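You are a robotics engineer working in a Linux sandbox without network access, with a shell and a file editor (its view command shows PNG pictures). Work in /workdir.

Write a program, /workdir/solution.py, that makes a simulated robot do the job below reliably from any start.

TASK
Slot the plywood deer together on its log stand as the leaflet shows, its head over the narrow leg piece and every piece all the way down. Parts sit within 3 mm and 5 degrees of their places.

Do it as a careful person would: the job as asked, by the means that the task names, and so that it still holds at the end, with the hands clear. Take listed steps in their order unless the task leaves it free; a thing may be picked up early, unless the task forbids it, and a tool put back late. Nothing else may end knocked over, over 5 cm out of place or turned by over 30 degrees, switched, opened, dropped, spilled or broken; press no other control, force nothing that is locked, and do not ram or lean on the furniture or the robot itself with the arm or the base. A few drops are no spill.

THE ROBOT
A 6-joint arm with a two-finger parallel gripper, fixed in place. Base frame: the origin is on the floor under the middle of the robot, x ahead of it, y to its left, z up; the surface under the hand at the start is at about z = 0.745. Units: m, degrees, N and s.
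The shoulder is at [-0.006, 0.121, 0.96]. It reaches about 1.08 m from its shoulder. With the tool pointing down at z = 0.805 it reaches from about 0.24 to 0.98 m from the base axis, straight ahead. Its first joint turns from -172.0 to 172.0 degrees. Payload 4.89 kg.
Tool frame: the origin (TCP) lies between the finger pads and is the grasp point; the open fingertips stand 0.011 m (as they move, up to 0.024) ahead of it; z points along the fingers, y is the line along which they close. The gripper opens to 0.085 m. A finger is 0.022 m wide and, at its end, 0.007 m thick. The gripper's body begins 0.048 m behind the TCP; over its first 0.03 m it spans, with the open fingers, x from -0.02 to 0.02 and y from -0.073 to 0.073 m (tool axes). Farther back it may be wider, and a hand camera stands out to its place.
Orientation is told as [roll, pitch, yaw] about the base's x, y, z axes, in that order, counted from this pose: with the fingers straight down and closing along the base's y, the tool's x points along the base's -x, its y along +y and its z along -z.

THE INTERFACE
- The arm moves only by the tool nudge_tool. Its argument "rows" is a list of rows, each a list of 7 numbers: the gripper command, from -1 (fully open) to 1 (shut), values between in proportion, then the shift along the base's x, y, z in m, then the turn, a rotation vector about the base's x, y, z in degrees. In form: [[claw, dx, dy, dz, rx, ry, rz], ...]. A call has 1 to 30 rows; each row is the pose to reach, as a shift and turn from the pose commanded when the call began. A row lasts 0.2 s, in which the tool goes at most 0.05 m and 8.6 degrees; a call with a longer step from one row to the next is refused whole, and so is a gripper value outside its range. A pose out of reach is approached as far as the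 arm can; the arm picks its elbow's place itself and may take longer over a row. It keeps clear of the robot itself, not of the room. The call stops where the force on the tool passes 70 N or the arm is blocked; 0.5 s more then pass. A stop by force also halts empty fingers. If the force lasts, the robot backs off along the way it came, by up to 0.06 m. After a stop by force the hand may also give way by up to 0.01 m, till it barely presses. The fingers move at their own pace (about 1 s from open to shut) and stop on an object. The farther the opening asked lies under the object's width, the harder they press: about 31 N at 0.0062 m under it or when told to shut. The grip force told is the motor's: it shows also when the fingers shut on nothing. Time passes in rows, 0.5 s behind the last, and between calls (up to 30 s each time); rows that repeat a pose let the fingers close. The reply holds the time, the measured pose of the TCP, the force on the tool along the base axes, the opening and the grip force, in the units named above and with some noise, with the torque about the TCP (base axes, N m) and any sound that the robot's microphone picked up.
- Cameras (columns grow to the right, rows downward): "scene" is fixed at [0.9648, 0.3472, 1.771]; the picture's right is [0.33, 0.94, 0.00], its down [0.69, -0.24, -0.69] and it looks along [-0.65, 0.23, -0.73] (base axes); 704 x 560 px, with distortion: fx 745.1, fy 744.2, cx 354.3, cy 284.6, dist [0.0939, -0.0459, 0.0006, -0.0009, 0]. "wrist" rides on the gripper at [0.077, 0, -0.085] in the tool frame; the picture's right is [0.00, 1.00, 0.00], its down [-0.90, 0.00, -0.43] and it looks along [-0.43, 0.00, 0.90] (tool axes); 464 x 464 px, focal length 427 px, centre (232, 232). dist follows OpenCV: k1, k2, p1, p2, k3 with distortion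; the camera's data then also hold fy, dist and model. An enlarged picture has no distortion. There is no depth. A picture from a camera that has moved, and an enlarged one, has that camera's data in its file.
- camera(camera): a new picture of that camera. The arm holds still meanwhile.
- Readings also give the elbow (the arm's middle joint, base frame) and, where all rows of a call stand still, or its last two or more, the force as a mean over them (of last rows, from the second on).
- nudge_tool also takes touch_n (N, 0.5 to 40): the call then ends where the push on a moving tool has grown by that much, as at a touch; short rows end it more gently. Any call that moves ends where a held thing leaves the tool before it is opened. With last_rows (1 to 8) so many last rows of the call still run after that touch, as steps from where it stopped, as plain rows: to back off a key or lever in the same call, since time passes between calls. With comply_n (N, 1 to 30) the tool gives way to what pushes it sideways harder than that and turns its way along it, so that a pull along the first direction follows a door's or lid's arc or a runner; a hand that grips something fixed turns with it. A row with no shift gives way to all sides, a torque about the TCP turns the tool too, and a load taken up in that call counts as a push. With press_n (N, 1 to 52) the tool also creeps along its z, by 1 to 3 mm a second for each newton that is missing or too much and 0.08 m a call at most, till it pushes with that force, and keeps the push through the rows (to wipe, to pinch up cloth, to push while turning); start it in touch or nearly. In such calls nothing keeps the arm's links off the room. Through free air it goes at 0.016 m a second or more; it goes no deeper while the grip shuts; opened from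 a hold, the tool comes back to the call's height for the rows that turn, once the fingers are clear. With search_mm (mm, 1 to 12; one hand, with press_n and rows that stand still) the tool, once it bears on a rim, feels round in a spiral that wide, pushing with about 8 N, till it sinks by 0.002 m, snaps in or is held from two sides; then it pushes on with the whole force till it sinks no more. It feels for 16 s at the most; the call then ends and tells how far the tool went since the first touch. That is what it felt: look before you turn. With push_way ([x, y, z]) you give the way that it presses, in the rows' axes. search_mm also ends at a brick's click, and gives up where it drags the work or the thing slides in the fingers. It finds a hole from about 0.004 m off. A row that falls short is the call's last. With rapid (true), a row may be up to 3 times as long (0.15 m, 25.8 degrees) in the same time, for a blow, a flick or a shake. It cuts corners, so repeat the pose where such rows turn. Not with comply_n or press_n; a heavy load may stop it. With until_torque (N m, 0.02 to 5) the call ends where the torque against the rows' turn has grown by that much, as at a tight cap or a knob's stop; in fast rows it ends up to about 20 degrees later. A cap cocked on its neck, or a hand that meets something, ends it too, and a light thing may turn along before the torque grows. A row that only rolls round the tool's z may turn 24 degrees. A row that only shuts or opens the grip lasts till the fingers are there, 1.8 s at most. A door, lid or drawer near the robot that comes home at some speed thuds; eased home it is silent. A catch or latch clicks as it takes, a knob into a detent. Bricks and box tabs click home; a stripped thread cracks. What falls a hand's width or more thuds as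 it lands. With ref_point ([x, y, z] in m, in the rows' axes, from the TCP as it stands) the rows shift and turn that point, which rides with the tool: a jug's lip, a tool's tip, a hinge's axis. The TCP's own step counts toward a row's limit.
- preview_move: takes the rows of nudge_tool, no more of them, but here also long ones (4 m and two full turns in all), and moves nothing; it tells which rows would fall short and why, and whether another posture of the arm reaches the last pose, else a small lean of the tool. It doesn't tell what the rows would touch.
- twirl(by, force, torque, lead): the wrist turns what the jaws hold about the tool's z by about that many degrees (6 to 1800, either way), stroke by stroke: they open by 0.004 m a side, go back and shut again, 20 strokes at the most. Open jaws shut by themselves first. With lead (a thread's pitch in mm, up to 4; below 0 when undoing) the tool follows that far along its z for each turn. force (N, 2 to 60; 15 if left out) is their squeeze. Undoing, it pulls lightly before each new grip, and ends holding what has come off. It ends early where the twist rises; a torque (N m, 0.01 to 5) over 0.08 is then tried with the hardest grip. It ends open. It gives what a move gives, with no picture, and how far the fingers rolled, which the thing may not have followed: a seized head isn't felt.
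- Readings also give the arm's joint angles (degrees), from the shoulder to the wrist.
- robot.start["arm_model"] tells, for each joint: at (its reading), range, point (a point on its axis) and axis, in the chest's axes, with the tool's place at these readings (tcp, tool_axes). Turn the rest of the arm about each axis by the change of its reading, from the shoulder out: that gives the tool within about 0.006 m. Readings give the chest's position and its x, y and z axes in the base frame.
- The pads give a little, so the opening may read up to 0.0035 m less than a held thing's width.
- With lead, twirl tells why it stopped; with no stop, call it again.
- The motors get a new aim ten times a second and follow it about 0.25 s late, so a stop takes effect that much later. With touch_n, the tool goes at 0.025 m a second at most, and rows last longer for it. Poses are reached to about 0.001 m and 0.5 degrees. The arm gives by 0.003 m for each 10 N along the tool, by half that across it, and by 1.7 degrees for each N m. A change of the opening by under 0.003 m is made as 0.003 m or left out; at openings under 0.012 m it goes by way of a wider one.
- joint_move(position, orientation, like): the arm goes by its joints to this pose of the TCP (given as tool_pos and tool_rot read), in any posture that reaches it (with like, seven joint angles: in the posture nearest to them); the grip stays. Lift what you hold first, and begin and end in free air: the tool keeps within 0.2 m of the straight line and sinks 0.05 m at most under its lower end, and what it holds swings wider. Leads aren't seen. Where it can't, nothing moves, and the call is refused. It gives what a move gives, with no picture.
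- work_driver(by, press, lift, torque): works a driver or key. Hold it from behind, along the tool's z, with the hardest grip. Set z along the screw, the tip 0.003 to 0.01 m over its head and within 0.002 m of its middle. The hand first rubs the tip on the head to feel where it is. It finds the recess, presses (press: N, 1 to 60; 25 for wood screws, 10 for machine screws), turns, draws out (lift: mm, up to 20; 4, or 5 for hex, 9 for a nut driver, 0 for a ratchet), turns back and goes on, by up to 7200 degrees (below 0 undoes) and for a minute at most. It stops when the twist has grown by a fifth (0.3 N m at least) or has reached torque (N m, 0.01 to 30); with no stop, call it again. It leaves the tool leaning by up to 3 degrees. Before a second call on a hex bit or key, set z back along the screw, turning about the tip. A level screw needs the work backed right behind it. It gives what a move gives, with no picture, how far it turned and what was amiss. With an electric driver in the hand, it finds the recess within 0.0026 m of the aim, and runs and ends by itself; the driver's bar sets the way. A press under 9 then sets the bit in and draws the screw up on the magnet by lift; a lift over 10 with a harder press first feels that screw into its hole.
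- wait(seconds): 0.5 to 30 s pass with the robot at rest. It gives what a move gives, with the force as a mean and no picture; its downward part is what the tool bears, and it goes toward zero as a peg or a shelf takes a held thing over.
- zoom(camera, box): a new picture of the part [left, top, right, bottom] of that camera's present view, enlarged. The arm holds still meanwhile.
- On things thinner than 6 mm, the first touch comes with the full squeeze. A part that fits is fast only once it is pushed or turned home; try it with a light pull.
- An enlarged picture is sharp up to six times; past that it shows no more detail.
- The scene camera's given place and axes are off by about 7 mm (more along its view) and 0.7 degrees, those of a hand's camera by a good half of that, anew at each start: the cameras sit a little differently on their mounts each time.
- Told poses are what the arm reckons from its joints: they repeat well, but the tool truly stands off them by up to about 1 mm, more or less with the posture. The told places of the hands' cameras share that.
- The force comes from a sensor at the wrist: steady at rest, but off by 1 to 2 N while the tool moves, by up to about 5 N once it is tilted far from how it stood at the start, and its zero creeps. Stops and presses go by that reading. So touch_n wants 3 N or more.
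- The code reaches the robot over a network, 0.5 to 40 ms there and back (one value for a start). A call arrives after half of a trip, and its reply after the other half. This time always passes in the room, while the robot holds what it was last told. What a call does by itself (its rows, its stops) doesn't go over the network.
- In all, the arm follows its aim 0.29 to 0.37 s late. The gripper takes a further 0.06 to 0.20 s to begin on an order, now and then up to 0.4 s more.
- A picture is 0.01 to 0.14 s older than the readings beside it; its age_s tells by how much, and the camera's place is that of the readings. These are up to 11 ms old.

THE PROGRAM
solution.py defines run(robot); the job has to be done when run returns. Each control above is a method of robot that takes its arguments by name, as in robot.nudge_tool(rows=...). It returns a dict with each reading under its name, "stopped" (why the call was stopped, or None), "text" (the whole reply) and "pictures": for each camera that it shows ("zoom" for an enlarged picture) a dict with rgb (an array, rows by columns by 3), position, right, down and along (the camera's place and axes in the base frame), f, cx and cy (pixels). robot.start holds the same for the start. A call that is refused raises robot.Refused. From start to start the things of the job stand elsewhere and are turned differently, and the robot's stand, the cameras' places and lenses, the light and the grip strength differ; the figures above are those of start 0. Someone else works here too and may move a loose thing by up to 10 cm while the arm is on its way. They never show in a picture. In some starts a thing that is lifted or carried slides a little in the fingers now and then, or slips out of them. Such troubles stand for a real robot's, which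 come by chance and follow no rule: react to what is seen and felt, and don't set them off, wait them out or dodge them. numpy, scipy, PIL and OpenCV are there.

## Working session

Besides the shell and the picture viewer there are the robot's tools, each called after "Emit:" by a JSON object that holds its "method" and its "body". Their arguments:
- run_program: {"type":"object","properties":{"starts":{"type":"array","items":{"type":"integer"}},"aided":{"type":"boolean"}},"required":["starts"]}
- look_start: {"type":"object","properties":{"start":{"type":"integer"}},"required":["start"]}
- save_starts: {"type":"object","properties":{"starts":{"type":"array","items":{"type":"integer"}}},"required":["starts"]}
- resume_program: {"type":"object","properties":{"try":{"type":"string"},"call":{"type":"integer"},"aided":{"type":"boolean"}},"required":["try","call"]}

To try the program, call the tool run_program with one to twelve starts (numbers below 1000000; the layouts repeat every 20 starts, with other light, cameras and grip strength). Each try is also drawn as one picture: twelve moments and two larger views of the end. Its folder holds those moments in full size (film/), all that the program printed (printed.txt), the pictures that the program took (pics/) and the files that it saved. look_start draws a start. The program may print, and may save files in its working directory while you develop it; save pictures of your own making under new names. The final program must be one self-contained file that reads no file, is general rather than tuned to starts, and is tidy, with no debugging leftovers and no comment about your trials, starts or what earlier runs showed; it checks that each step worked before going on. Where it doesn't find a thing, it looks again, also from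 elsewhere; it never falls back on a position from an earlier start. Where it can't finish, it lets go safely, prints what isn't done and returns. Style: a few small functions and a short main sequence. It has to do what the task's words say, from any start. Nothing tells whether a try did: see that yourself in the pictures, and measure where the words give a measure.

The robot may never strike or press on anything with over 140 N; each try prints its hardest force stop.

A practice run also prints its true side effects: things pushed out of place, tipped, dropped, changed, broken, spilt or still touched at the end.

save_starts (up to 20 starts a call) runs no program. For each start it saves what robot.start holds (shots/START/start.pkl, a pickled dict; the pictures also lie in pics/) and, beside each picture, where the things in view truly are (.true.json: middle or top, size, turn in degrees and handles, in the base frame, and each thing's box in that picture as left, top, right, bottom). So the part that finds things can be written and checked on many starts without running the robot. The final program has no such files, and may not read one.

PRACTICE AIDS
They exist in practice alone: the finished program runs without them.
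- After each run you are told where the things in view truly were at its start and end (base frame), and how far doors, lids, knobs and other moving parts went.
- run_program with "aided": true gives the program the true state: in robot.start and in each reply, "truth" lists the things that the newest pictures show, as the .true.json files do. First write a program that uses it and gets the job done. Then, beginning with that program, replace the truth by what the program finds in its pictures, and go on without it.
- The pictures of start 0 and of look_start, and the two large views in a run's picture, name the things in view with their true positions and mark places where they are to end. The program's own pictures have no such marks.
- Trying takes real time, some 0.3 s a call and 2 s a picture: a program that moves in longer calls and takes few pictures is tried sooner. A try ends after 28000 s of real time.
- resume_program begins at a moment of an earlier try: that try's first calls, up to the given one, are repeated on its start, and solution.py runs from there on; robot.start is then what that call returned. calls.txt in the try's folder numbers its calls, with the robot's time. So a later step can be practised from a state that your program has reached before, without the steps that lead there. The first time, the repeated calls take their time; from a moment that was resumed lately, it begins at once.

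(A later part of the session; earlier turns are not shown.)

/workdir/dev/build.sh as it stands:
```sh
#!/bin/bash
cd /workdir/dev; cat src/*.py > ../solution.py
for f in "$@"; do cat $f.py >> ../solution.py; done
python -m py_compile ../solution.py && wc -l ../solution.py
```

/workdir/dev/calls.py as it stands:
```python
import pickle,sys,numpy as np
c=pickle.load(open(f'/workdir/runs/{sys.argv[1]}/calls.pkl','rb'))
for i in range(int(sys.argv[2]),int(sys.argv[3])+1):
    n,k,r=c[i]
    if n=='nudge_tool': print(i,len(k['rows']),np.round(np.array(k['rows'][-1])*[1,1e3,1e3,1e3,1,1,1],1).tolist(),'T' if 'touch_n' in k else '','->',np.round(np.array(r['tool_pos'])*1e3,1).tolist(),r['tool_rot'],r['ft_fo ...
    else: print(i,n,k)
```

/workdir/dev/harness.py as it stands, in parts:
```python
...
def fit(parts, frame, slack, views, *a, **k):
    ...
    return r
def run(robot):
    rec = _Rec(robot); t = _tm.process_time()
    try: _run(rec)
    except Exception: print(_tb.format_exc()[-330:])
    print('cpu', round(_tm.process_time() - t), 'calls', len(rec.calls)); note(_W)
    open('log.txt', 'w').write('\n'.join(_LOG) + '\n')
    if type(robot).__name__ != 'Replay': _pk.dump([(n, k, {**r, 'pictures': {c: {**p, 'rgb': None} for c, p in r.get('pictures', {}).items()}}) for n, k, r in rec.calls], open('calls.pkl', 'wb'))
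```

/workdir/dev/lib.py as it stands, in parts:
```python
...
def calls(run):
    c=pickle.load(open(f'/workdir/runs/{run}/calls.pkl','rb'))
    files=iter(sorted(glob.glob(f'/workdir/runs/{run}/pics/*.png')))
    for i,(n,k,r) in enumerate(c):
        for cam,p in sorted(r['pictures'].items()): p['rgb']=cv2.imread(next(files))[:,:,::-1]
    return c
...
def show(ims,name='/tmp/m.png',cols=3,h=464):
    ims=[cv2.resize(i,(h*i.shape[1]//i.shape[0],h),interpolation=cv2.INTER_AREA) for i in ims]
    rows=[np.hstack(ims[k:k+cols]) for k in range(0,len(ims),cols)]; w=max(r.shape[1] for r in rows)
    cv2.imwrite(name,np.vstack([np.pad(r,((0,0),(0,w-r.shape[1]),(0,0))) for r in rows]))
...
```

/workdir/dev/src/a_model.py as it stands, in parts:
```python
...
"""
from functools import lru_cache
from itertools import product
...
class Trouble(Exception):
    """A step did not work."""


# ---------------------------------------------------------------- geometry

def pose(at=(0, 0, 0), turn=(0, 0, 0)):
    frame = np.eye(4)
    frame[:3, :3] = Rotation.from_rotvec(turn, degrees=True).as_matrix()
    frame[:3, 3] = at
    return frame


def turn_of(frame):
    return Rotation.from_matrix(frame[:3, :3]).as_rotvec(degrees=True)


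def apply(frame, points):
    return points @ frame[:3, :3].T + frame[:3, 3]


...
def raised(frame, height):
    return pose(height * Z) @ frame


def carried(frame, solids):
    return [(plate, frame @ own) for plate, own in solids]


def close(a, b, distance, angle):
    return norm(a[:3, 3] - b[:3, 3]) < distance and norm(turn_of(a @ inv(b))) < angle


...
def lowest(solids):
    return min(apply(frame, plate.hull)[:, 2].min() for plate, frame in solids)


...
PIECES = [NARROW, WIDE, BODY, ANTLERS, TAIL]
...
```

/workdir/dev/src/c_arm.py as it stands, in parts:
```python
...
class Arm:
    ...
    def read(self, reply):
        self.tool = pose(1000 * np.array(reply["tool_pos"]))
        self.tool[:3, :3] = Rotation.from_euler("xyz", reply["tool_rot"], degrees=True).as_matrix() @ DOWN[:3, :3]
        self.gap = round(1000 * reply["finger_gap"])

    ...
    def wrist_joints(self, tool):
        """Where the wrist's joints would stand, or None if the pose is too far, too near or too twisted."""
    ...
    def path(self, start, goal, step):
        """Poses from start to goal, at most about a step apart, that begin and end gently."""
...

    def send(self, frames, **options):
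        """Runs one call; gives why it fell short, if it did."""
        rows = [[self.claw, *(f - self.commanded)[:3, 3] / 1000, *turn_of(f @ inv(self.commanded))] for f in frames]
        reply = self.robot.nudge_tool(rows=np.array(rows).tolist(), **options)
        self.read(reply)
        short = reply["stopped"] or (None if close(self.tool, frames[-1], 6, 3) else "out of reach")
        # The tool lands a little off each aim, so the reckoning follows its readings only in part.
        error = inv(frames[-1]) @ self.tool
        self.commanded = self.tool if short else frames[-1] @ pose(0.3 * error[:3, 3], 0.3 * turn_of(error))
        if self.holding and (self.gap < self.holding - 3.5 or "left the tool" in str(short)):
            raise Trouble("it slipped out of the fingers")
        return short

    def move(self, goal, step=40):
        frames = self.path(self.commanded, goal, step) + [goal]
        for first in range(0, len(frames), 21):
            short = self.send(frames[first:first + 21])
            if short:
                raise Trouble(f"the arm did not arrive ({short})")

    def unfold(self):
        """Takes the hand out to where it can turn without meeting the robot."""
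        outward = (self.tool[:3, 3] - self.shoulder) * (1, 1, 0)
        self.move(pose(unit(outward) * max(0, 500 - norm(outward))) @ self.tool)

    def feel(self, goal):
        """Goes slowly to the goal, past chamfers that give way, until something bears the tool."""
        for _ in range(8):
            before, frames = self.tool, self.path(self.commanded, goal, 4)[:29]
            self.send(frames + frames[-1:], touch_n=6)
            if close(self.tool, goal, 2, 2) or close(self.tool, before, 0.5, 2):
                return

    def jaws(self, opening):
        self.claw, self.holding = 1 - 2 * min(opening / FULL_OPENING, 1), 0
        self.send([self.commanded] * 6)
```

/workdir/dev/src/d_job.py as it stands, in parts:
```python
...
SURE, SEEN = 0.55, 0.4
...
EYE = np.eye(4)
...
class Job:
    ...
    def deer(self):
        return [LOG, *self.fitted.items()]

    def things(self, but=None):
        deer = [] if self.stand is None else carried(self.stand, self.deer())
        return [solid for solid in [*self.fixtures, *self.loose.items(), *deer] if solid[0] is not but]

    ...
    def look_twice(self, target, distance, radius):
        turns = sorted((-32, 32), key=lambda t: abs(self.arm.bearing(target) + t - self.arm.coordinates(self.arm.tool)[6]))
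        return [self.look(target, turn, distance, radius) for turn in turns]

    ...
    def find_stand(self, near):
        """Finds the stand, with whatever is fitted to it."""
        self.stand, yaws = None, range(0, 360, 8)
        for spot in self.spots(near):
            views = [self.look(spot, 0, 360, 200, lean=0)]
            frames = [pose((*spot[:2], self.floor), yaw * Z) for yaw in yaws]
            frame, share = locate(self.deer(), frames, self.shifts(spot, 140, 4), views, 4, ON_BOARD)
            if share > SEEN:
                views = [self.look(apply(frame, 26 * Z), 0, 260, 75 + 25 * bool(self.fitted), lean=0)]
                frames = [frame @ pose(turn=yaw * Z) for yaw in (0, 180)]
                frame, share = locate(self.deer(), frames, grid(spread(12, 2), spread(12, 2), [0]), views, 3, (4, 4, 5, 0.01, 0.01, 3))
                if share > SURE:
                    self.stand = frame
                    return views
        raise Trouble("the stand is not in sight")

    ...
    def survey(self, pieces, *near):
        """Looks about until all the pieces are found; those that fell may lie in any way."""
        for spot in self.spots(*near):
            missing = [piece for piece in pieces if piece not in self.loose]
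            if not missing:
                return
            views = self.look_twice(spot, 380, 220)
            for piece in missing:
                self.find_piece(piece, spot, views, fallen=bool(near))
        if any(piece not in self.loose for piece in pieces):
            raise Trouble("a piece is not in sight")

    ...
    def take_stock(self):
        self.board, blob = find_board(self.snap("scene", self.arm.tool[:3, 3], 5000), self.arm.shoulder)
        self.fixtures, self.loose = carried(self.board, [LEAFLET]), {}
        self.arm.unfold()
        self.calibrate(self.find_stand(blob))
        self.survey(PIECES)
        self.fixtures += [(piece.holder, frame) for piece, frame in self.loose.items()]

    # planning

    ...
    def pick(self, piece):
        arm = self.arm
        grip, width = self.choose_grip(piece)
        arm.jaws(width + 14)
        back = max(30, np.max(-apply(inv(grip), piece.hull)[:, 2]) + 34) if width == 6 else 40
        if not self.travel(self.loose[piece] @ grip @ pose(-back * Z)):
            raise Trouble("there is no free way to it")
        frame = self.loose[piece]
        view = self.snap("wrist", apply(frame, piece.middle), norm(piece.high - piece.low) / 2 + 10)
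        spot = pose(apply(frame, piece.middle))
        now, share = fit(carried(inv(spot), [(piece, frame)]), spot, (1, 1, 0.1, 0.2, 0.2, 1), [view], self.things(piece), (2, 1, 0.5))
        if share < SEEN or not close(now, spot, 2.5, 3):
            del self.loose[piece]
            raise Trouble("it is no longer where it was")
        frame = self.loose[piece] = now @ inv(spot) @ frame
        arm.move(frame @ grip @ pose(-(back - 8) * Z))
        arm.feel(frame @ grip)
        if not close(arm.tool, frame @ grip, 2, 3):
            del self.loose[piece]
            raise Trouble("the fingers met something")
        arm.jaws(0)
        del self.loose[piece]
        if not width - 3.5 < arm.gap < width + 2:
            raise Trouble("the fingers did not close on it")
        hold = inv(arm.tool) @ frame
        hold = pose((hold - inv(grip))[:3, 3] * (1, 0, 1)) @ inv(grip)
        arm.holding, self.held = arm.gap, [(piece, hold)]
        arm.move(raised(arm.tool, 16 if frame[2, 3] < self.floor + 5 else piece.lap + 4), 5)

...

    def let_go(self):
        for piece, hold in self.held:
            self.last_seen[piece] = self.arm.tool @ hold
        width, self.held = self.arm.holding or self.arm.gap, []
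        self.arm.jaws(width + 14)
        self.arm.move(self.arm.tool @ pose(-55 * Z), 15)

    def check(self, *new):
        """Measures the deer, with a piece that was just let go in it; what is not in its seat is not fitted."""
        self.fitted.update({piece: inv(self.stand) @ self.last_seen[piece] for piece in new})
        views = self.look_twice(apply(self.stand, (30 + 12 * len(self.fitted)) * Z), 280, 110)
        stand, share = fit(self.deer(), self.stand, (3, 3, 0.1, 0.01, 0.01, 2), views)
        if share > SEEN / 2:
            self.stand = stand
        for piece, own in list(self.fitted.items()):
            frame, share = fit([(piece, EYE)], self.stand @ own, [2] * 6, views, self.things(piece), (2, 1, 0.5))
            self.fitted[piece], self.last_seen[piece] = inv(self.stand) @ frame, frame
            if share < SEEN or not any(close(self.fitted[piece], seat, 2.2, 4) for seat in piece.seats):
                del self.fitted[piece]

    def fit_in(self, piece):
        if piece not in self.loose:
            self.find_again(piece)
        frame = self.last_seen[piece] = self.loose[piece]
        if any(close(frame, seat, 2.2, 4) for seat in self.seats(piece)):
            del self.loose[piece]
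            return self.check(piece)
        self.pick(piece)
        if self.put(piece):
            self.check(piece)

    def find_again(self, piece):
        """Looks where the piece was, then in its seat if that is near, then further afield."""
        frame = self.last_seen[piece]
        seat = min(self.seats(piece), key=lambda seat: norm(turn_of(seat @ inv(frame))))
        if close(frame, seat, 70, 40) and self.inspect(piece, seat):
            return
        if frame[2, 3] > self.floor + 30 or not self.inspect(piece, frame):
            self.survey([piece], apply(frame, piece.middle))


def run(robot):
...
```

```bash
cd /workdir && python - <<'E'
import re
p='dev/src/c_arm.py'; s=open(p).read()
a=s.index('    def send('); b=s.index('    def unfold(')
s=s[:a]+'''    def send(self, frames, **options):
        """Runs one call; gives why it was stopped, if it was."""
        rows = [[self.claw, *(f - self.commanded)[:3, 3] / 1000, *turn_of(f @ inv(self.commanded))] for f in frames]
        reply = self.robot.nudge_tool(rows=np.array(rows).tolist(), **options)
        self.read(reply)
        # The tool lands a little off each aim, so the reckoning follows its readings only in part.
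        error = inv(frames[-1]) @ self.tool
        self.commanded = frames[-1] @ pose(0.3 * error[:3, 3], 0.3 * turn_of(error))
        if reply["stopped"] or "out of reach" in reply["text"]:
            self.commanded = self.tool
        if self.holding and (self.gap < self.holding - 3.5 or "left the tool" in reply["text"]):
            self.holding = 0
            raise Trouble("it slipped out of the fingers")
        return reply["stopped"]

    def move(self, goal, step=40):
        frames = self.path(self.commanded, goal, step) + [goal]
        while frames:
            stretch, frames = frames[:21], frames[21:]
            if self.send(stretch) or not close(self.tool, stretch[-1], 6, 3):
                raise Trouble("the arm did not arrive")

'''+s[b:]
open(p,'w').write(s)

p='dev/src/a_model.py'; s=open(p).read()
s=s.replace('''from functools import lru_cache''','''from contextlib import suppress
from functools import lru_cache''')
s=s.replace('''    """A step did not work."""
''','''    """A step did not work."""


class Lost(Exception):
    """A thing is nowhere to be found."""
''')
open(p,'w').write(s)

p='dev/src/d_job.py'; s=open(p).read()
s=s.replace('raise Trouble("the stand is not in sight")','raise Lost("the stand is nowhere in sight")')
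s=s.replace('raise Trouble("a piece is not in sight")','raise Lost("a piece is nowhere in sight")')
a=s.index('    def let_go('); b=s.index('    def check(')
s=s[:a]+'''    def let_go(self):
        """Opens the fingers a little and draws them back."""
        arm = self.arm
        for piece, hold in self.held:
            self.last_seen[piece] = arm.tool @ hold
        self.held = []
        arm.jaws(arm.gap + 14)
        if arm.wrist_joints(arm.tool @ pose(-55 * Z)) is not None:
            arm.move(arm.tool @ pose(-55 * Z), 15)

    def free_hand(self):
        """After a trouble: lowers what the hand still holds until something bears it, and lets go."""
        arm = self.arm
        with suppress(Trouble):
            if arm.holding:
                arm.feel(raised(arm.tool, self.floor - lowest(carried(arm.tool, self.held))))
        with suppress(Trouble):
            self.let_go()

'''+s[b:]
a=s.index('    def check('); b=s.index('    def fit_in(')
s=s[:a]+'''    def check(self, new):
        """Measures the deer with the new piece in it; what is not in its seat does not count as fitted."""
        own = inv(self.stand) @ self.last_seen[new]
        for again in (True, False):
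            views = self.look_twice(apply(self.stand, (42 + 12 * len(self.fitted)) * Z), 280, 110)
            stand, share = fit(self.deer() + [(new, own)], self.stand, (3, 3, 0.1, 0.01, 0.01, 2), views)
            if share > SEEN / 2:
                self.stand = stand
                break
            if again:
                self.find_stand(self.stand[:3, 3])
        self.fitted[new] = own
        for piece, own in list(self.fitted.items()):
            frame, share = fit([(piece, EYE)], self.stand @ own, [2] * 6, views, self.things(piece), (2, 1, 0.5))
            self.fitted[piece], self.last_seen[piece] = inv(self.stand) @ frame, frame
            if share < SEEN or not any(close(self.fitted[piece], seat, 2.2, 4) for seat in piece.seats):
                del self.fitted[piece]

'''+s[b:]
a=s.index('def run(robot):')
s=s[:a]+'''    def todo(self):
        return [piece for piece in PIECES if piece not in self.fitted]

    def step(self):
        """Does the next thing; a trouble leaves the hand free for another go."""
        try:
            if self.last_seen:
                self.fit_in(self.todo()[0])
            else:
                self.take_stock()
        except (Trouble, self.robot.Refused) as trouble:
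            print(f"{self.todo()[0].name}: {trouble}")
            self.free_hand()


def run(robot):
    job = Job(robot)
    try:
        for _ in range(20):
            job.step()
            if not job.todo():
                return
    except Lost as lost:
        print(lost)
        job.free_hand()
    print("Not fitted:", ", ".join(piece.name for piece in job.todo()))
'''
s=s.replace('''                self.survey([piece], apply(frame, piece.middle))

''','XX')
s=s.replace('''        self.fixtures += [(piece.holder, frame) for piece, frame in self.loose.items()]
''','''        self.fixtures += [(piece.holder, frame) for piece, frame in self.loose.items()]
        self.last_seen = dict(self.loose)
''')
s=s.replace('''apply(frame, piece.middle))


    def todo''','''apply(frame, piece.middle))

    def todo''')
open(p,'w').write(s)
p='dev/harness.py'; s=open(p).read()
s=s.replace('260','330')
open(p,'w').write(s)
E
dev/build.sh harness; tail -75 dev/src/d_job.py | head -50
```

```text
958 ../solution.py
            arm.move(arm.tool @ pose(-55 * Z), 15)

    def free_hand(self):
        """After a trouble: lowers what the hand still holds until something bears it, and lets go."""
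        arm = self.arm
        with suppress(Trouble):
            if arm.holding:
                arm.feel(raised(arm.tool, self.floor - lowest(carried(arm.tool, self.held))))
        with suppress(Trouble):
            self.let_go()

    def check(self, new):
        """Measures the deer with the new piece in it; what is not in its seat does not count as fitted."""
        own = inv(self.stand) @ self.last_seen[new]
        for again in (True, False):
            views = self.look_twice(apply(self.stand, (42 + 12 * len(self.fitted)) * Z), 280, 110)
            stand, share = fit(self.deer() + [(new, own)], self.stand, (3, 3, 0.1, 0.01, 0.01, 2), views)
            if share > SEEN / 2:
                self.stand = stand
                break
            if again:
                self.find_stand(self.stand[:3, 3])
        self.fitted[new] = own
        for piece, own in list(self.fitted.items()):
            frame, share = fit([(piece, EYE)], self.stand @ own, [2] * 6, views, self.things(piece), (2, 1, 0.5))
            self.fitted[piece], self.last_seen[piece] = inv(self.stand) @ frame, frame
            if share < SEEN or not any(close(self.fitted[piece], seat, 2.2, 4) for seat in piece.seats):
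                del self.fitted[piece]

    def fit_in(self, piece):
        if piece not in self.loose:
            self.find_again(piece)
        frame = self.last_seen[piece] = self.loose[piece]
        if any(close(frame, seat, 2.2, 4) for seat in self.seats(piece)):
            del self.loose[piece]
            return self.check(piece)
        self.pick(piece)
        if self.put(piece):
            self.check(piece)

    def find_again(self, piece):
        """Looks where the piece was, then in its seat if that is near, then further afield."""
        frame = self.last_seen[piece]
        seat = min(self.seats(piece), key=lambda seat: norm(turn_of(seat @ inv(frame))))
        if close(frame, seat, 70, 40) and self.inspect(piece, seat):
            return
        if frame[2, 3] > self.floor + 30 or not self.inspect(piece, frame):
            self.survey([piece], apply(frame, piece.middle))

    def todo(self):
```

```bash
cd /workdir && python - <<'E'
p='dev/src/d_job.py'; s=open(p).read()
s=s.replace('''        self.stand, yaws = None, range(0, 360, 8)
''','')
s=s.replace('''frames = [pose((*spot[:2], self.floor), yaw * Z) for yaw in yaws]''','''frames = [pose((*spot[:2], self.floor), yaw * Z) for yaw in range(0, 360, 8)]''')
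open(p,'w').write(s)
E
dev/build.sh harness
```

```text
957 ../solution.py
```

Emit:
{"method": "run_program", "body": {"starts": [20,21,22,25,26,27,29,30,31,32,33,34]}}

```text
start 20: the program ran to its end; ended at 317 s after 159 calls; force stops 0; side effects: none; picture: runs/022_start20/film.png
truly, at the start (base frame, m): narrow leg piece middle [0.03, 0.665, 0.793], turned 0.0 degrees; wide leg piece middle [0.37, 0.77, 0.793], turned 0.0 degrees; deer body middle [0.0, 0.77, 0.791], turned 0.0 degrees; antler piece middle [0.435, 0.665, 0.784], turned 0.0 degrees; deer tail middle [0.34, 0.645, 0.773], turned 0.0 degrees
truly, at the end (base frame, m): narrow leg piece middle [0.234, 0.73, 0.805], turned -90.0 degrees; wide leg piece middle [0.166, 0.73, 0.805], turned 90.0 degrees; deer body middle [0.215, 0.73, 0.849], turned 0.0 degrees; antler piece middle [0.257, 0.73, 0.895], turned -90.0 degrees; deer tail middle [0.148, 0.73, 0.844], turned -91.0 degrees; slotted log stand middle [0.2, 0.729, 0.767], turned 0.0 degrees; deer kit board middle [0.2, 0.695, 0.754], turned 0.0 degrees; deer leaflet middle [0.2, 0.985, 0.878], turned 0.0 degrees
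cpu 28 calls 160

start 21: the program ran to its end; ended at 312 s after 147 calls; force stops 0; side effects: none; picture: runs/022_start21/film.png
truly, at the start (base frame, m): narrow leg piece middle [0.13, 0.665, 0.793], turned 0.0 degrees; wide leg piece middle [0.47, 0.77, 0.793], turned 0.0 degrees; deer body middle [0.1, 0.77, 0.791], turned 0.0 degrees; antler piece middle [0.535, 0.665, 0.784], turned 0.0 degrees; deer tail middle [0.44, 0.645, 0.773], turned 0.0 degrees
truly, at the end (base frame, m): narrow leg piece middle [0.334, 0.73, 0.805], turned 90.0 degrees; wide leg piece middle [0.266, 0.73, 0.805], turned 90.0 degrees; deer body middle [0.314, 0.73, 0.849], turned 0.0 degrees; antler piece middle [0.357, 0.73, 0.895], turned -90.0 degrees; deer tail middle [0.247, 0.73, 0.844], turned -90.0 degrees; slotted log stand middle [0.3, 0.729, 0.767], turned 0.0 degrees; deer kit board middle [0.3, 0.695, 0.754], turned 0.0 degrees; deer leaflet middle [0.377, 0.984, 0.878], turned 2.0 degrees
cpu 24 calls 148

start 22: the program ran to its end; ended at 312 s after 149 calls; force stops 0; side effects: none; picture: runs/022_start22/film.png
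truly, at the start (base frame, m): narrow leg piece middle [0.03, 0.715, 0.793], turned 0.0 degrees; wide leg piece middle [0.37, 0.82, 0.793], turned 0.0 degrees; deer body middle [0.0, 0.82, 0.791], turned 0.0 degrees; antler piece middle [0.435, 0.715, 0.784], turned 0.0 degrees; deer tail middle [0.34, 0.695, 0.773], turned 0.0 degrees; deer kit board middle [0.2, 0.745, 0.754], turned 0.0 degrees; slotted log stand middle [0.2, 0.779, 0.767], turned 0.0 degrees
truly, at the end (base frame, m): narrow leg piece middle [0.234, 0.78, 0.805], turned 90.0 degrees; wide leg piece middle [0.166, 0.78, 0.805], turned 90.0 degrees; deer body middle [0.214, 0.78, 0.849], turned 0.0 degrees; antler piece middle [0.257, 0.78, 0.895], turned -90.0 degrees; deer tail middle [0.148, 0.78, 0.844], turned 91.0 degrees; slotted log stand middle [0.2, 0.779, 0.767], turned 0.0 degrees; deer kit board middle [0.2, 0.745, 0.754], turned 0.0 degrees; deer leaflet middle [0.2, 1.035, 0.878], turned 0.0 degrees
cpu 25 calls 150

start 25: the program ran to its end; ended at 457 s after 172 calls; force stops 0; side effects: none; picture: runs/022_start25/film.png
truly, at the start (base frame, m): narrow leg piece middle [0.13, 0.665, 0.793], turned 0.0 degrees; wide leg piece middle [0.47, 0.77, 0.793], turned 0.0 degrees; deer body middle [0.1, 0.77, 0.791], turned 0.0 degrees; antler piece middle [0.535, 0.665, 0.784], turned 0.0 degrees; deer tail middle [0.44, 0.645, 0.773], turned 0.0 degrees; deer kit board middle [0.3, 0.695, 0.754], turned 0.0 degrees; slotted log stand middle [0.3, 0.729, 0.767], turned 0.0 degrees
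truly, at the end (base frame, m): narrow leg piece middle [0.333, 0.721, 0.805], turned -87.0 degrees; wide leg piece middle [0.266, 0.711, 0.81], turned -87.0 degrees; deer body middle [0.1, 0.77, 0.791], turned 0.0 degrees; antler piece middle [0.535, 0.665, 0.784], turned 0.0 degrees; deer tail middle [0.44, 0.645, 0.773], turned 0.0 degrees; slotted log stand middle [0.299, 0.719, 0.767], turned 3.0 degrees; deer kit board middle [0.3, 0.695, 0.754], turned 0.0 degrees
wide leg piece: it slipped out of the fingers
a piece is nowhere in sight
Not fitted: wide leg piece, body, antlers, tail
cpu 154 calls 173

start 26: the program ran to its end; ended at 309 s after 148 calls; force stops 0; side effects: none; picture: runs/022_start26/film.png
truly, at the start (base frame, m): narrow leg piece middle [0.03, 0.665, 0.793], turned 0.0 degrees; wide leg piece middle [0.37, 0.77, 0.793], turned 0.0 degrees; deer body middle [0.0, 0.77, 0.791], turned 0.0 degrees; antler piece middle [0.435, 0.665, 0.784], turned 0.0 degrees; deer tail middle [0.34, 0.645, 0.773], turned 0.0 degrees
truly, at the end (base frame, m): narrow leg piece middle [0.235, 0.73, 0.805], turned 90.0 degrees; wide leg piece middle [0.166, 0.73, 0.805], turned -90.0 degrees; deer body middle [0.215, 0.73, 0.849], turned 0.0 degrees; antler piece middle [0.257, 0.73, 0.895], turned -90.0 degrees; deer tail middle [0.148, 0.73, 0.844], turned 90.0 degrees; slotted log stand middle [0.2, 0.729, 0.767], turned 0.0 degrees; deer kit board middle [0.2, 0.695, 0.754], turned 0.0 degrees; deer leaflet middle [0.21, 0.987, 0.878], turned 0.0 degrees
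cpu 24 calls 149

start 27: the program ran to its end; ended at 307 s after 151 calls; force stops 0; side effects: none; picture: runs/022_start27/film.png
truly, at the start (base frame, m): narrow leg piece middle [0.18, 0.615, 0.793], turned 0.0 degrees; wide leg piece middle [0.52, 0.72, 0.793], turned 0.0 degrees; deer body middle [0.15, 0.72, 0.791], turned 0.0 degrees; antler piece middle [0.585, 0.615, 0.784], turned 0.0 degrees; deer tail middle [0.49, 0.595, 0.773], turned 0.0 degrees; slotted log stand middle [0.35, 0.679, 0.767], turned 0.0 degrees; deer kit board middle [0.35, 0.645, 0.754], turned 0.0 degrees
truly, at the end (base frame, m): narrow leg piece middle [0.384, 0.68, 0.805], turned -90.0 degrees; wide leg piece middle [0.316, 0.68, 0.805], turned -90.0 degrees; deer body middle [0.364, 0.68, 0.849], turned 0.0 degrees; antler piece middle [0.407, 0.68, 0.895], turned -90.0 degrees; deer tail middle [0.298, 0.68, 0.844], turned 91.0 degrees; slotted log stand middle [0.35, 0.679, 0.767], turned 0.0 degrees; deer kit board middle [0.35, 0.645, 0.754], turned 0.0 degrees; deer leaflet middle [0.288, 0.941, 0.878], turned -1.0 degrees
cpu 25 calls 152

start 29: the program ran to its end; ended at 393 s after 195 calls; force stops 0; side effects: none; picture: runs/022_start29/film.png
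truly, at the start (base frame, m): narrow leg piece middle [0.23, 0.615, 0.793], turned 0.0 degrees; wide leg piece middle [0.57, 0.72, 0.793], turned 0.0 degrees; deer body middle [0.2, 0.72, 0.791], turned 0.0 degrees; antler piece middle [0.635, 0.615, 0.784], turned 0.0 degrees; deer tail middle [0.54, 0.595, 0.773], turned 0.0 degrees
truly, at the end (base frame, m): narrow leg piece middle [0.434, 0.68, 0.805], turned 90.0 degrees; wide leg piece middle [0.366, 0.68, 0.805], turned 90.0 degrees; deer body middle [0.415, 0.68, 0.849], turned 0.0 degrees; antler piece middle [0.457, 0.68, 0.895], turned 90.0 degrees; deer tail middle [0.348, 0.68, 0.844], turned 89.0 degrees; slotted log stand middle [0.4, 0.679, 0.767], turned 0.0 degrees; deer kit board middle [0.4, 0.645, 0.754], turned 0.0 degrees; deer leaflet middle [0.397, 0.936, 0.878], turned 0.0 degrees
tail: it slipped out of the fingers
cpu 34 calls 196

start 30: the program ran to its end; ended at 314 s after 154 calls; force stops 0; side effects: none; picture: runs/022_start30/film.png
truly, at the start (base frame, m): narrow leg piece middle [0.13, 0.615, 0.793], turned 0.0 degrees; wide leg piece middle [0.47, 0.72, 0.793], turned 0.0 degrees; deer body middle [0.1, 0.72, 0.791], turned 0.0 degrees; antler piece middle [0.535, 0.615, 0.784], turned 0.0 degrees; deer tail middle [0.44, 0.595, 0.773], turned 0.0 degrees
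truly, at the end (base frame, m): narrow leg piece middle [0.334, 0.68, 0.805], turned 90.0 degrees; wide leg piece middle [0.266, 0.68, 0.805], turned 90.0 degrees; deer body middle [0.315, 0.68, 0.849], turned 0.0 degrees; antler piece middle [0.357, 0.68, 0.895], turned -90.0 degrees; deer tail middle [0.248, 0.681, 0.844], turned 90.0 degrees; slotted log stand middle [0.3, 0.679, 0.767], turned 0.0 degrees; deer kit board middle [0.3, 0.645, 0.754], turned 0.0 degrees; deer leaflet middle [0.309, 0.937, 0.878], turned 3.0 degrees
cpu 25 calls 155

start 31: the program ran to its end; ended at 441 s after 222 calls; force stops 0; side effects: none; picture: runs/022_start31/film.png
truly, at the start (base frame, m): narrow leg piece middle [0.18, 0.615, 0.793], turned 0.0 degrees; wide leg piece middle [0.52, 0.72, 0.793], turned 0.0 degrees; deer body middle [0.15, 0.72, 0.791], turned 0.0 degrees; antler piece middle [0.585, 0.615, 0.784], turned 0.0 degrees; deer tail middle [0.49, 0.595, 0.773], turned 0.0 degrees; slotted log stand middle [0.35, 0.679, 0.767], turned 0.0 degrees; deer kit board middle [0.35, 0.645, 0.754], turned 0.0 degrees
truly, at the end (base frame, m): narrow leg piece middle [0.384, 0.679, 0.805], turned 89.0 degrees; wide leg piece middle [0.316, 0.68, 0.805], turned -90.0 degrees; deer body middle [0.365, 0.679, 0.849], turned -1.0 degrees; antler piece middle [0.407, 0.679, 0.895], turned 89.0 degrees; deer tail middle [0.298, 0.68, 0.844], turned 90.0 degrees; slotted log stand middle [0.35, 0.679, 0.767], turned -1.0 degrees; deer kit board middle [0.35, 0.645, 0.754], turned 0.0 degrees; deer leaflet middle [0.376, 0.934, 0.878], turned 2.0 degrees
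tail: it slipped out of the fingers
cpu 36 calls 223

start 32: the program ran to its end; ended at 339 s after 161 calls; force stops 0; side effects: none; picture: runs/022_start32/film.png
truly, at the start (base frame, m): narrow leg piece middle [0.13, 0.615, 0.793], turned 0.0 degrees; wide leg piece middle [0.47, 0.72, 0.793], turned 0.0 degrees; deer body middle [0.1, 0.72, 0.791], turned 0.0 degrees; antler piece middle [0.535, 0.615, 0.784], turned 0.0 degrees; deer tail middle [0.44, 0.595, 0.773], turned 0.0 degrees
truly, at the end (base frame, m): narrow leg piece middle [0.334, 0.68, 0.805], turned -90.0 degrees; wide leg piece middle [0.266, 0.68, 0.805], turned -90.0 degrees; deer body middle [0.315, 0.68, 0.849], turned 0.0 degrees; antler piece middle [0.357, 0.68, 0.895], turned -90.0 degrees; deer tail middle [0.248, 0.68, 0.844], turned -89.0 degrees; slotted log stand middle [0.3, 0.679, 0.767], turned 0.0 degrees; deer kit board middle [0.3, 0.645, 0.754], turned 0.0 degrees; deer leaflet middle [0.23, 0.937, 0.878], turned 0.0 degrees
cpu 27 calls 162

start 33: the program ran to its end; ended at 306 s after 146 calls; force stops 0; side effects: none; picture: runs/022_start33/film.png
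truly, at the start (base frame, m): narrow leg piece middle [0.08, 0.665, 0.793], turned 0.0 degrees; wide leg piece middle [0.42, 0.77, 0.793], turned 0.0 degrees; deer body middle [0.05, 0.77, 0.791], turned 0.0 degrees; antler piece middle [0.485, 0.665, 0.784], turned 0.0 degrees; deer tail middle [0.39, 0.645, 0.773], turned 0.0 degrees
truly, at the end (base frame, m): narrow leg piece middle [0.284, 0.729, 0.805], turned 90.0 degrees; wide leg piece middle [0.216, 0.729, 0.805], turned 90.0 degrees; deer body middle [0.265, 0.729, 0.849], turned 0.0 degrees; antler piece middle [0.307, 0.729, 0.895], turned 90.0 degrees; deer tail middle [0.198, 0.729, 0.844], turned 90.0 degrees; slotted log stand middle [0.25, 0.729, 0.767], turned 0.0 degrees; deer kit board middle [0.25, 0.695, 0.754], turned 0.0 degrees; deer leaflet middle [0.226, 0.992, 0.878], turned 1.0 degrees
cpu 24 calls 147

start 34: the program ran to its end; ended at 321 s after 161 calls; force stops 0; side effects: none; picture: runs/022_start34/film.png
truly, at the start (base frame, m): narrow leg piece middle [0.13, 0.615, 0.793], turned 0.0 degrees; wide leg piece middle [0.47, 0.72, 0.793], turned 0.0 degrees; deer body middle [0.1, 0.72, 0.791], turned 0.0 degrees; antler piece middle [0.535, 0.615, 0.784], turned 0.0 degrees; deer tail middle [0.44, 0.595, 0.773], turned 0.0 degrees
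truly, at the end (base frame, m): narrow leg piece middle [0.334, 0.68, 0.805], turned 90.0 degrees; wide leg piece middle [0.266, 0.68, 0.805], turned 90.0 degrees; deer body middle [0.315, 0.68, 0.849], turned 0.0 degrees; antler piece middle [0.357, 0.68, 0.895], turned -90.0 degrees; deer tail middle [0.248, 0.679, 0.845], turned 91.0 degrees; slotted log stand middle [0.3, 0.679, 0.767], turned 0.0 degrees; deer kit board middle [0.3, 0.645, 0.754], turned 0.0 degrees; deer leaflet middle [0.319, 0.937, 0.878], turned 0.0 degrees
cpu 25 calls 162
```

```bash
cd /workdir; grep -n "put wide" -A14 runs/022_start25/log.txt | cut -c1-130; python dev/calls.py 022_start25 74 88
```

```text
54:[77] put wide leg piece
55-[80] measure_hold
56-    fit narrowx2 v1 0.77 (300.2 729.8 753.5 0 0 0.4) d(0 0.1 0 0 0 -0.1)
57-    fit narrowx2 v1 0.88 (306.5 742.9 764.4 0.8 -0.8 0.0) d(-11.7 -4.8 10.9 0.8 -0.8 -0.4)
58-    fit wide lx1 v2 0.03 (266.7 729.3 801.8 -0.1 -0.2 90.5) d(0.1 -0.2 0 0.1 0.1 -0.2)
59-    fit wide lx1 v2 0.15 (266.5 741.8 796.3 6.6 -6.5 90.4) d(0.2 0 0.1 -0.2 0.8 -0.1)*
60-[83] measure_hold
61-    fit narrowx2 v1 0.14 (299.5 727 753.5 0 0 0.5) d(-0.8 -2.8 0 0 0 0.0)
62-[84] find_stand
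63-  STOP 84 stopped in row 5: the held thing left the tool; the commanded pose is now the measured one
64-[87] find_again wide leg piece
65-[87] survey
66-[91] find_piece wide leg piece
67-    fit wide lx1 v2 0.56 (333.5 724.8 756 -3.5 2.7 92.0) d(-4.9 2.2 2.5 -0.5 3.9 2.1)
68-[91] inspect wide leg piece
74 19 [0.5, 0.1, 0.1, -44.8, -0.0, -0.0, 0.0] T -> [471.0, 770.3, 813.1] [-0.1, 0.1, -179.7] [0.1, -0.3, 0.9] 20.1  []
75 6 [1.0, 0.0, 0.0, 0.0, -0.0, 0.0, 0.0]  -> [471.0, 770.2, 813.1] [-0.1, 0.1, -179.3] [-0.5, -0.5, 0.4] 6.0  []
76 7 [1.0, 0.2, -0.0, 16.1, 0.0, 0.0, 0.2]  -> [470.7, 769.7, 828.8] [-0.1, 0.1, -179.2] [0.3, -1.1, -0.7] 6.0  []
77 6 [1.0, -0.2, -0.4, 79.8, 0.0, 0.0, 0.1]  -> [470.8, 770.2, 908.1] [-0.1, 0.1, -179.2] [-0.4, -0.2, -0.3] 6.0  []
78 21 [1.0, -204.5, -40.7, 12.3, 0.0, 0.2, -90.3]  -> [266.2, 729.0, 920.7] [-0.1, -0.2, 90.4] [0.4, -0.5, -0.2] 6.0  []
79 5 [1.0, 0.0, 0.0, -59.9, -0.1, 0.0, 0.0]  -> [266.3, 728.9, 861.2] [-0.1, -0.2, 90.3] [0.1, -0.7, 0.3] 6.0  []
80 zoom {'camera': 'wrist', 'box': [12, 27, 450, 464]}
81 zoom {'camera': 'scene', 'box': [201, 274, 363, 436]}
82 3 [1.0, -0.2, -2.9, 6.7, -8.2, -0.1, -0.3]  -> [265.7, 726.6, 867.3] [0.1, 8.1, 90.4] [-0.6, 0.7, -0.7] 6.0  []
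83 zoom {'camera': 'wrist', 'box': [26, 55, 435, 464]}
84 5 [1.0, -0.2, 0.3, 59.8, 0.0, 0.2, 0.2]  -> [265.6, 726.3, 927.5] [0.0, 8.1, 90.3] [0.0, 0.2, -0.1] 0.0 stopped in row 5: th []
85 6 [0.7, 0.0, 0.0, 0.0, 0.0, 0.0, -0.0]  -> [265.7, 726.3, 927.5] [0.0, 8.1, 90.3] [0.0, 0.1, -0.2] 13.9  []
86 7 [0.7, 0.0, 7.7, 54.5, 0.0, 0.0, -0.0]  -> [266.0, 734.0, 981.9] [0.0, 8.1, 90.3] [-0.4, -0.4, -0.1] 13.9  []
87 10 [0.7, 42.6, -150.2, 18.3, 22.9, 3.3, 15.7]  -> [308.5, 583.3, 1000.6] [0.3, -14.8, 106.2] [-1.2, -0.4, 0.3] 13.9  []
88 zoom {'camera': 'wrist', 'box': [0, 0, 464, 464]}
```

View /workdir/runs/022_start25/film.png

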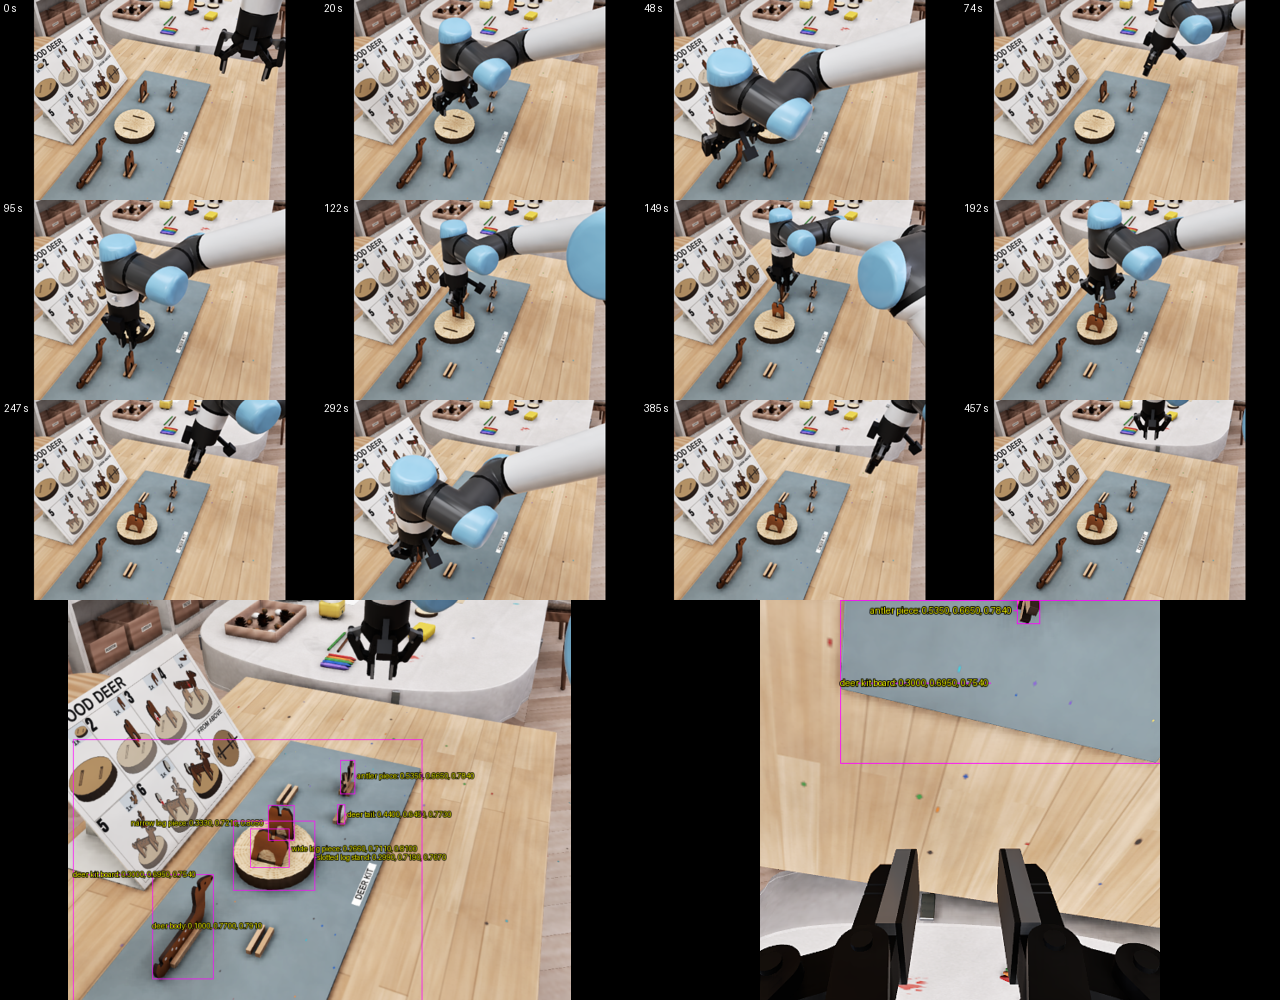

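```bash
cd /workdir/dev && cat > /tmp/a.py <<'E'
exec(open('/workdir/dev/lib.py').read())
c=calls('022_start25')
ims=[np.ascontiguousarray(c[i][2]['pictures']['zoom']['rgb'][:,:,::-1]) for i in (80,81,83,88,90)]
show(ims,cols=3)
E
python /tmp/a.py; sed -n 64,90p ../runs/022_start25/log.txt | cut -c1-120
```

```text
[87] find_again wide leg piece
[87] survey
[91] find_piece wide leg piece
    fit wide lx1 v2 0.56 (333.5 724.8 756 -3.5 2.7 92.0) d(-4.9 2.2 2.5 -0.5 3.9 2.1)
[91] inspect wide leg piece
    fit wide lx1 v2 0.40 (333.1 723.6 759.4 -3.7 2.5 94.8) d(-1.4 0.5 3.4 -0.3 0 2.8)
    fit wide lx1 v2 0.60 (333.4 725.9 768.6 -2.2 1.4 92.1) d(-3.8 2.3 5 -0.5 2.3 2.1)
[95] inspect wide leg piece
    fit wide lx1 v2 0.42 (333.7 725 767.9 -1.5 1.4 92.6) d(-0.9 -0.2 -0.7 0.4 -0.4 0.5)
    fit wide lx1 v2 0.56 (333 726.4 829 -124.4 -129.3 -1.5) d(-3.3 -2.8 2.5 -0.2 1.1 -2.2)
[99] inspect wide leg piece
    fit wide lx1 v2 0.49 (334.1 725.4 831.3 -124.7 -128.9 -1.2) d(-1 1.1 -2.3 0.1 -0.1 0.3)
[107] find_piece wide leg piece
    fit wide lx1 v2 0.26 (113.1 763.7 779.4 27.3 -71.5 -6.4) d(1 -2.6 4.6 -3.8 3.1 0.2)*
[111] find_piece wide leg piece
    fit wide lx1 v2 0.36 (596.6 767.2 783.9 3.9 -1.1 29.4) d(-4.6 -0.7 4.4 3.5 -2 -0.6)*
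[115] find_piece wide leg piece
    fit wide lx1 v2 0.44 (332.4 725.4 767 -0.8 0.9 93.3) d(0.3 2.8 3.5 0.1 1.1 3.3)*
[115] inspect wide leg piece
    fit wide lx1 v2 0.41 (333 725.3 766 -1 1.1 94.0) d(-0.2 -0.6 -0.9 0 0.3 0.7)
    fit wide lx1 v2 0.40 (329 725.2 832.3 -113.4 -138.3 -0.4) d(0.4 -1.1 -0.8 0.5 1.1 3.7)
[123] find_piece wide leg piece
    fit wide lx1 v2 0.43 (47.5 753.1 791.4 21.2 98.1 26.9) d(-1.5 1.6 0.4 -1.6 0.8 4.9)*
[123] inspect wide leg piece
    fit wide lx1 v2 0.32 (46.3 753.1 786.4 24.3 100.7 31.5) d(4.4 -2.5 -0.4 -0.4 3.4 4.6)
[131] find_piece wide leg piece
    fit wide lx1 v2 0.40 (63.7 525.4 784.9 18.5 -100.9 -21.3) d(-5.4 1 0.9 1 -2.5 0.2)*
```

View /tmp/m.png

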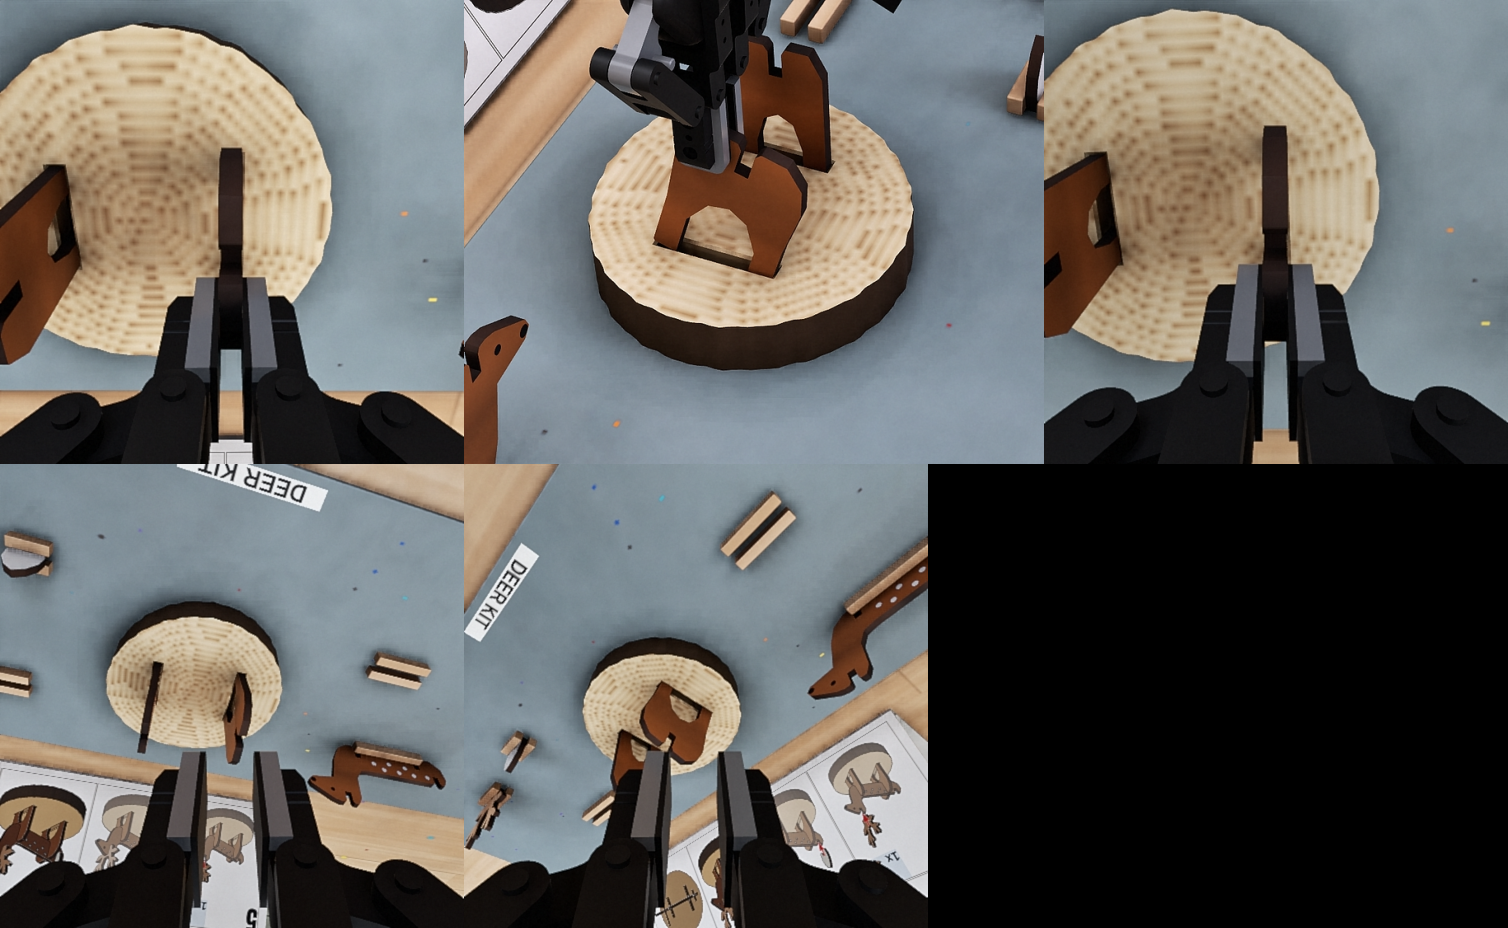

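```bash
cd /workdir && for s in 29 31; do echo == $s; awk '/pick tail/{f=1} f' runs/022_start$s/log.txt | cut -c1-110 | grep -v "fit narrow\|fit wide\|fit body\|fit antlerx1" ; done
```

```text
== 29
[154] pick tail
    fit tailx1 v1 0.84 (540.3 595.4 754.3 0.2 -0.1 -0.3) d(-0.7 0 0 -0.1 0 0.6)
[162] put tail
  STOP 163 stopped in row 6: the held thing left the tool; the commanded pose is now the measured one
[166] find_again tail
[166] survey
[170] find_piece tail
    fit tailx1 v2 0.61 (532.4 600.7 764.2 -1.1 -0.1 3.7) d(0.1 -4.9 10.4 -1.1 0 -6.3)*
[170] inspect tail
    fit tailx1 v2 0.96 (531.5 602 764 0.2 0.1 3.5) d(-0.8 1.4 -0.1 1.3 0.1 -0.2)
[174] pick tail
    fit tailx1 v1 0.92 (531 602 764 0.2 0 3.6) d(-0.5 0 0 0 -0.1 0.1)
[183] put tail
[186] measure_hold
    fit antlerx5 v1 0.81 (400.5 679.9 753.6 0 0 -0.8) d(-0.6 -0.9 -0.1 0 0 -0.2)
    fit antlerx5 v1 0.84 (406.5 681.8 755.4 -0.1 -0.5 -0.3) d(3 -1.1 1.7 -0.1 -0.5 0.5)
    fit tailx1 v2 0.71 (350.3 679.9 866.3 0 -0.4 89.3) d(1.4 -0.5 0.2 0.1 0.2 0.2)
    fit tailx1 v2 0.71 (350.5 679.7 866.6 0.1 -0.5 89.0) d(0.2 -0.2 -0.2 0.1 -0.1 0.2)
[192] check tail
    fit tailx6 v2 0.68 (400.9 681.2 753.5 0 0 -0.8) d(0.4 1.3 -0.1 0 0 0.0)
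    fit tailx1 v2 0.76 (348.8 681.7 824.9 0.8 0.1 89.2) d(0.1 0.3 -0.3 0.5 0.1 -0.2)
{'zoomscene': 9.4, 'nudge_tool': 306.3, 'zoomwrist': 59.6}
== 31
[156] pick tail
    fit tailx1 v1 0.86 (489.6 595.7 753.5 0 -0.1 -0.3) d(-0.3 0.5 0 0 0 0.3)
[164] put tail
  STOP 165 stopped in row 9: the held thing left the tool; the commanded pose is now the measured one
[168] find_again tail
[168] survey
[172] find_piece tail
    fit tailx1 v2 0.55 (456.6 615.8 754.3 0.3 1 11.0) d(-2.9 0.8 1.3 0.3 1 11.0)*
[172] inspect tail
    fit tailx1 v2 0.94 (456.4 616.5 753.2 -0.1 0 15.7) d(0 0.7 -1.1 -0.6 -0.9 4.7)
[176] pick tail
    fit tailx1 v1 0.90 (456.1 616.7 753.2 -0.1 0 16.1) d(-0.4 0.2 0 0 0 0.4)
[185] put tail
[189] measure_hold
    fit tailx1 v1 0.66 (74.7 645.3 774.8 -0.1 0 88.3) d(-0.4 0.2 -0.1 -0.1 -0.1 0.1)
    fit tailx1 v1 0.77 (74.8 644.5 772.5 -3.4 3.5 88.2) d(-1 -0.1 1.8 0 -1.6 0.0)
[195] find_again tail
[195] inspect tail
    fit tailx1 v2 1.00 (75 644.6 753.3 0 -0.1 88.2) d(-0.3 0 0.3 0 -0.1 -0.4)
[200] pick tail
    fit tailx1 v1 0.81 (74.8 644.5 753.3 0.1 -0.1 88.2) d(-0.2 -0.2 0 0.1 0 -0.1)
[208] put tail
[210] measure_hold
    fit antlerx5 v1 0.79 (349.9 679.4 753 0 0 -1.1) d(-0.5 -0.3 -0.1 0 0 0.0)
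    fit antlerx5 v1 0.63 (359.6 682.1 748.5 -0.1 -0.7 -0.9) d(-5.3 2.5 -4.5 -0.1 -0.8 0.2)
    fit tailx1 v2 0.31 (298.1 680.9 865.8 -0.2 -0.2 88.6) d(-0.2 0.3 0.1 0 0 0.1)
    fit tailx1 v2 0.71 (298.2 680.8 862.1 0 -0.5 88.4) d(2.5 0 -4.2 0 -3.3 0.2)*
[213] measure_hold
    fit antlerx5 v1 0.79 (350 679.5 752.9 0 0 -1.1) d(0.1 0 -0.1 0 0 0.0)
    fit antlerx5 v1 0.63 (359.6 682.1 748.4 -0.2 -0.8 -0.9) d(0.6 -0.4 -4.5 -0.2 -0.8 0.2)*
    fit tailx1 v2 0.72 (298 680.5 864.9 -0.2 0 88.7) d(-0.1 -0.1 -0.1 0 0 0.2)
    fit tailx1 v2 0.74 (298 680.5 864.9 -0.2 0 88.6) d(-2.4 0 -3.8 0 6 0.1)*
[219] check tail
    fit tailx6 v2 0.56 (350.4 680 752.8 0 0 -1.2) d(0.5 0.5 -0.1 0 0 0)
    fit tailx1 v2 0.68 (298.1 681.3 823.9 0.4 0 89.7) d(0.3 0.4 -0.3 0.2 -0.1 0.9)
{'zoomscene': 10.5, 'nudge_tool': 357.3, 'zoomwrist': 67.2}
```

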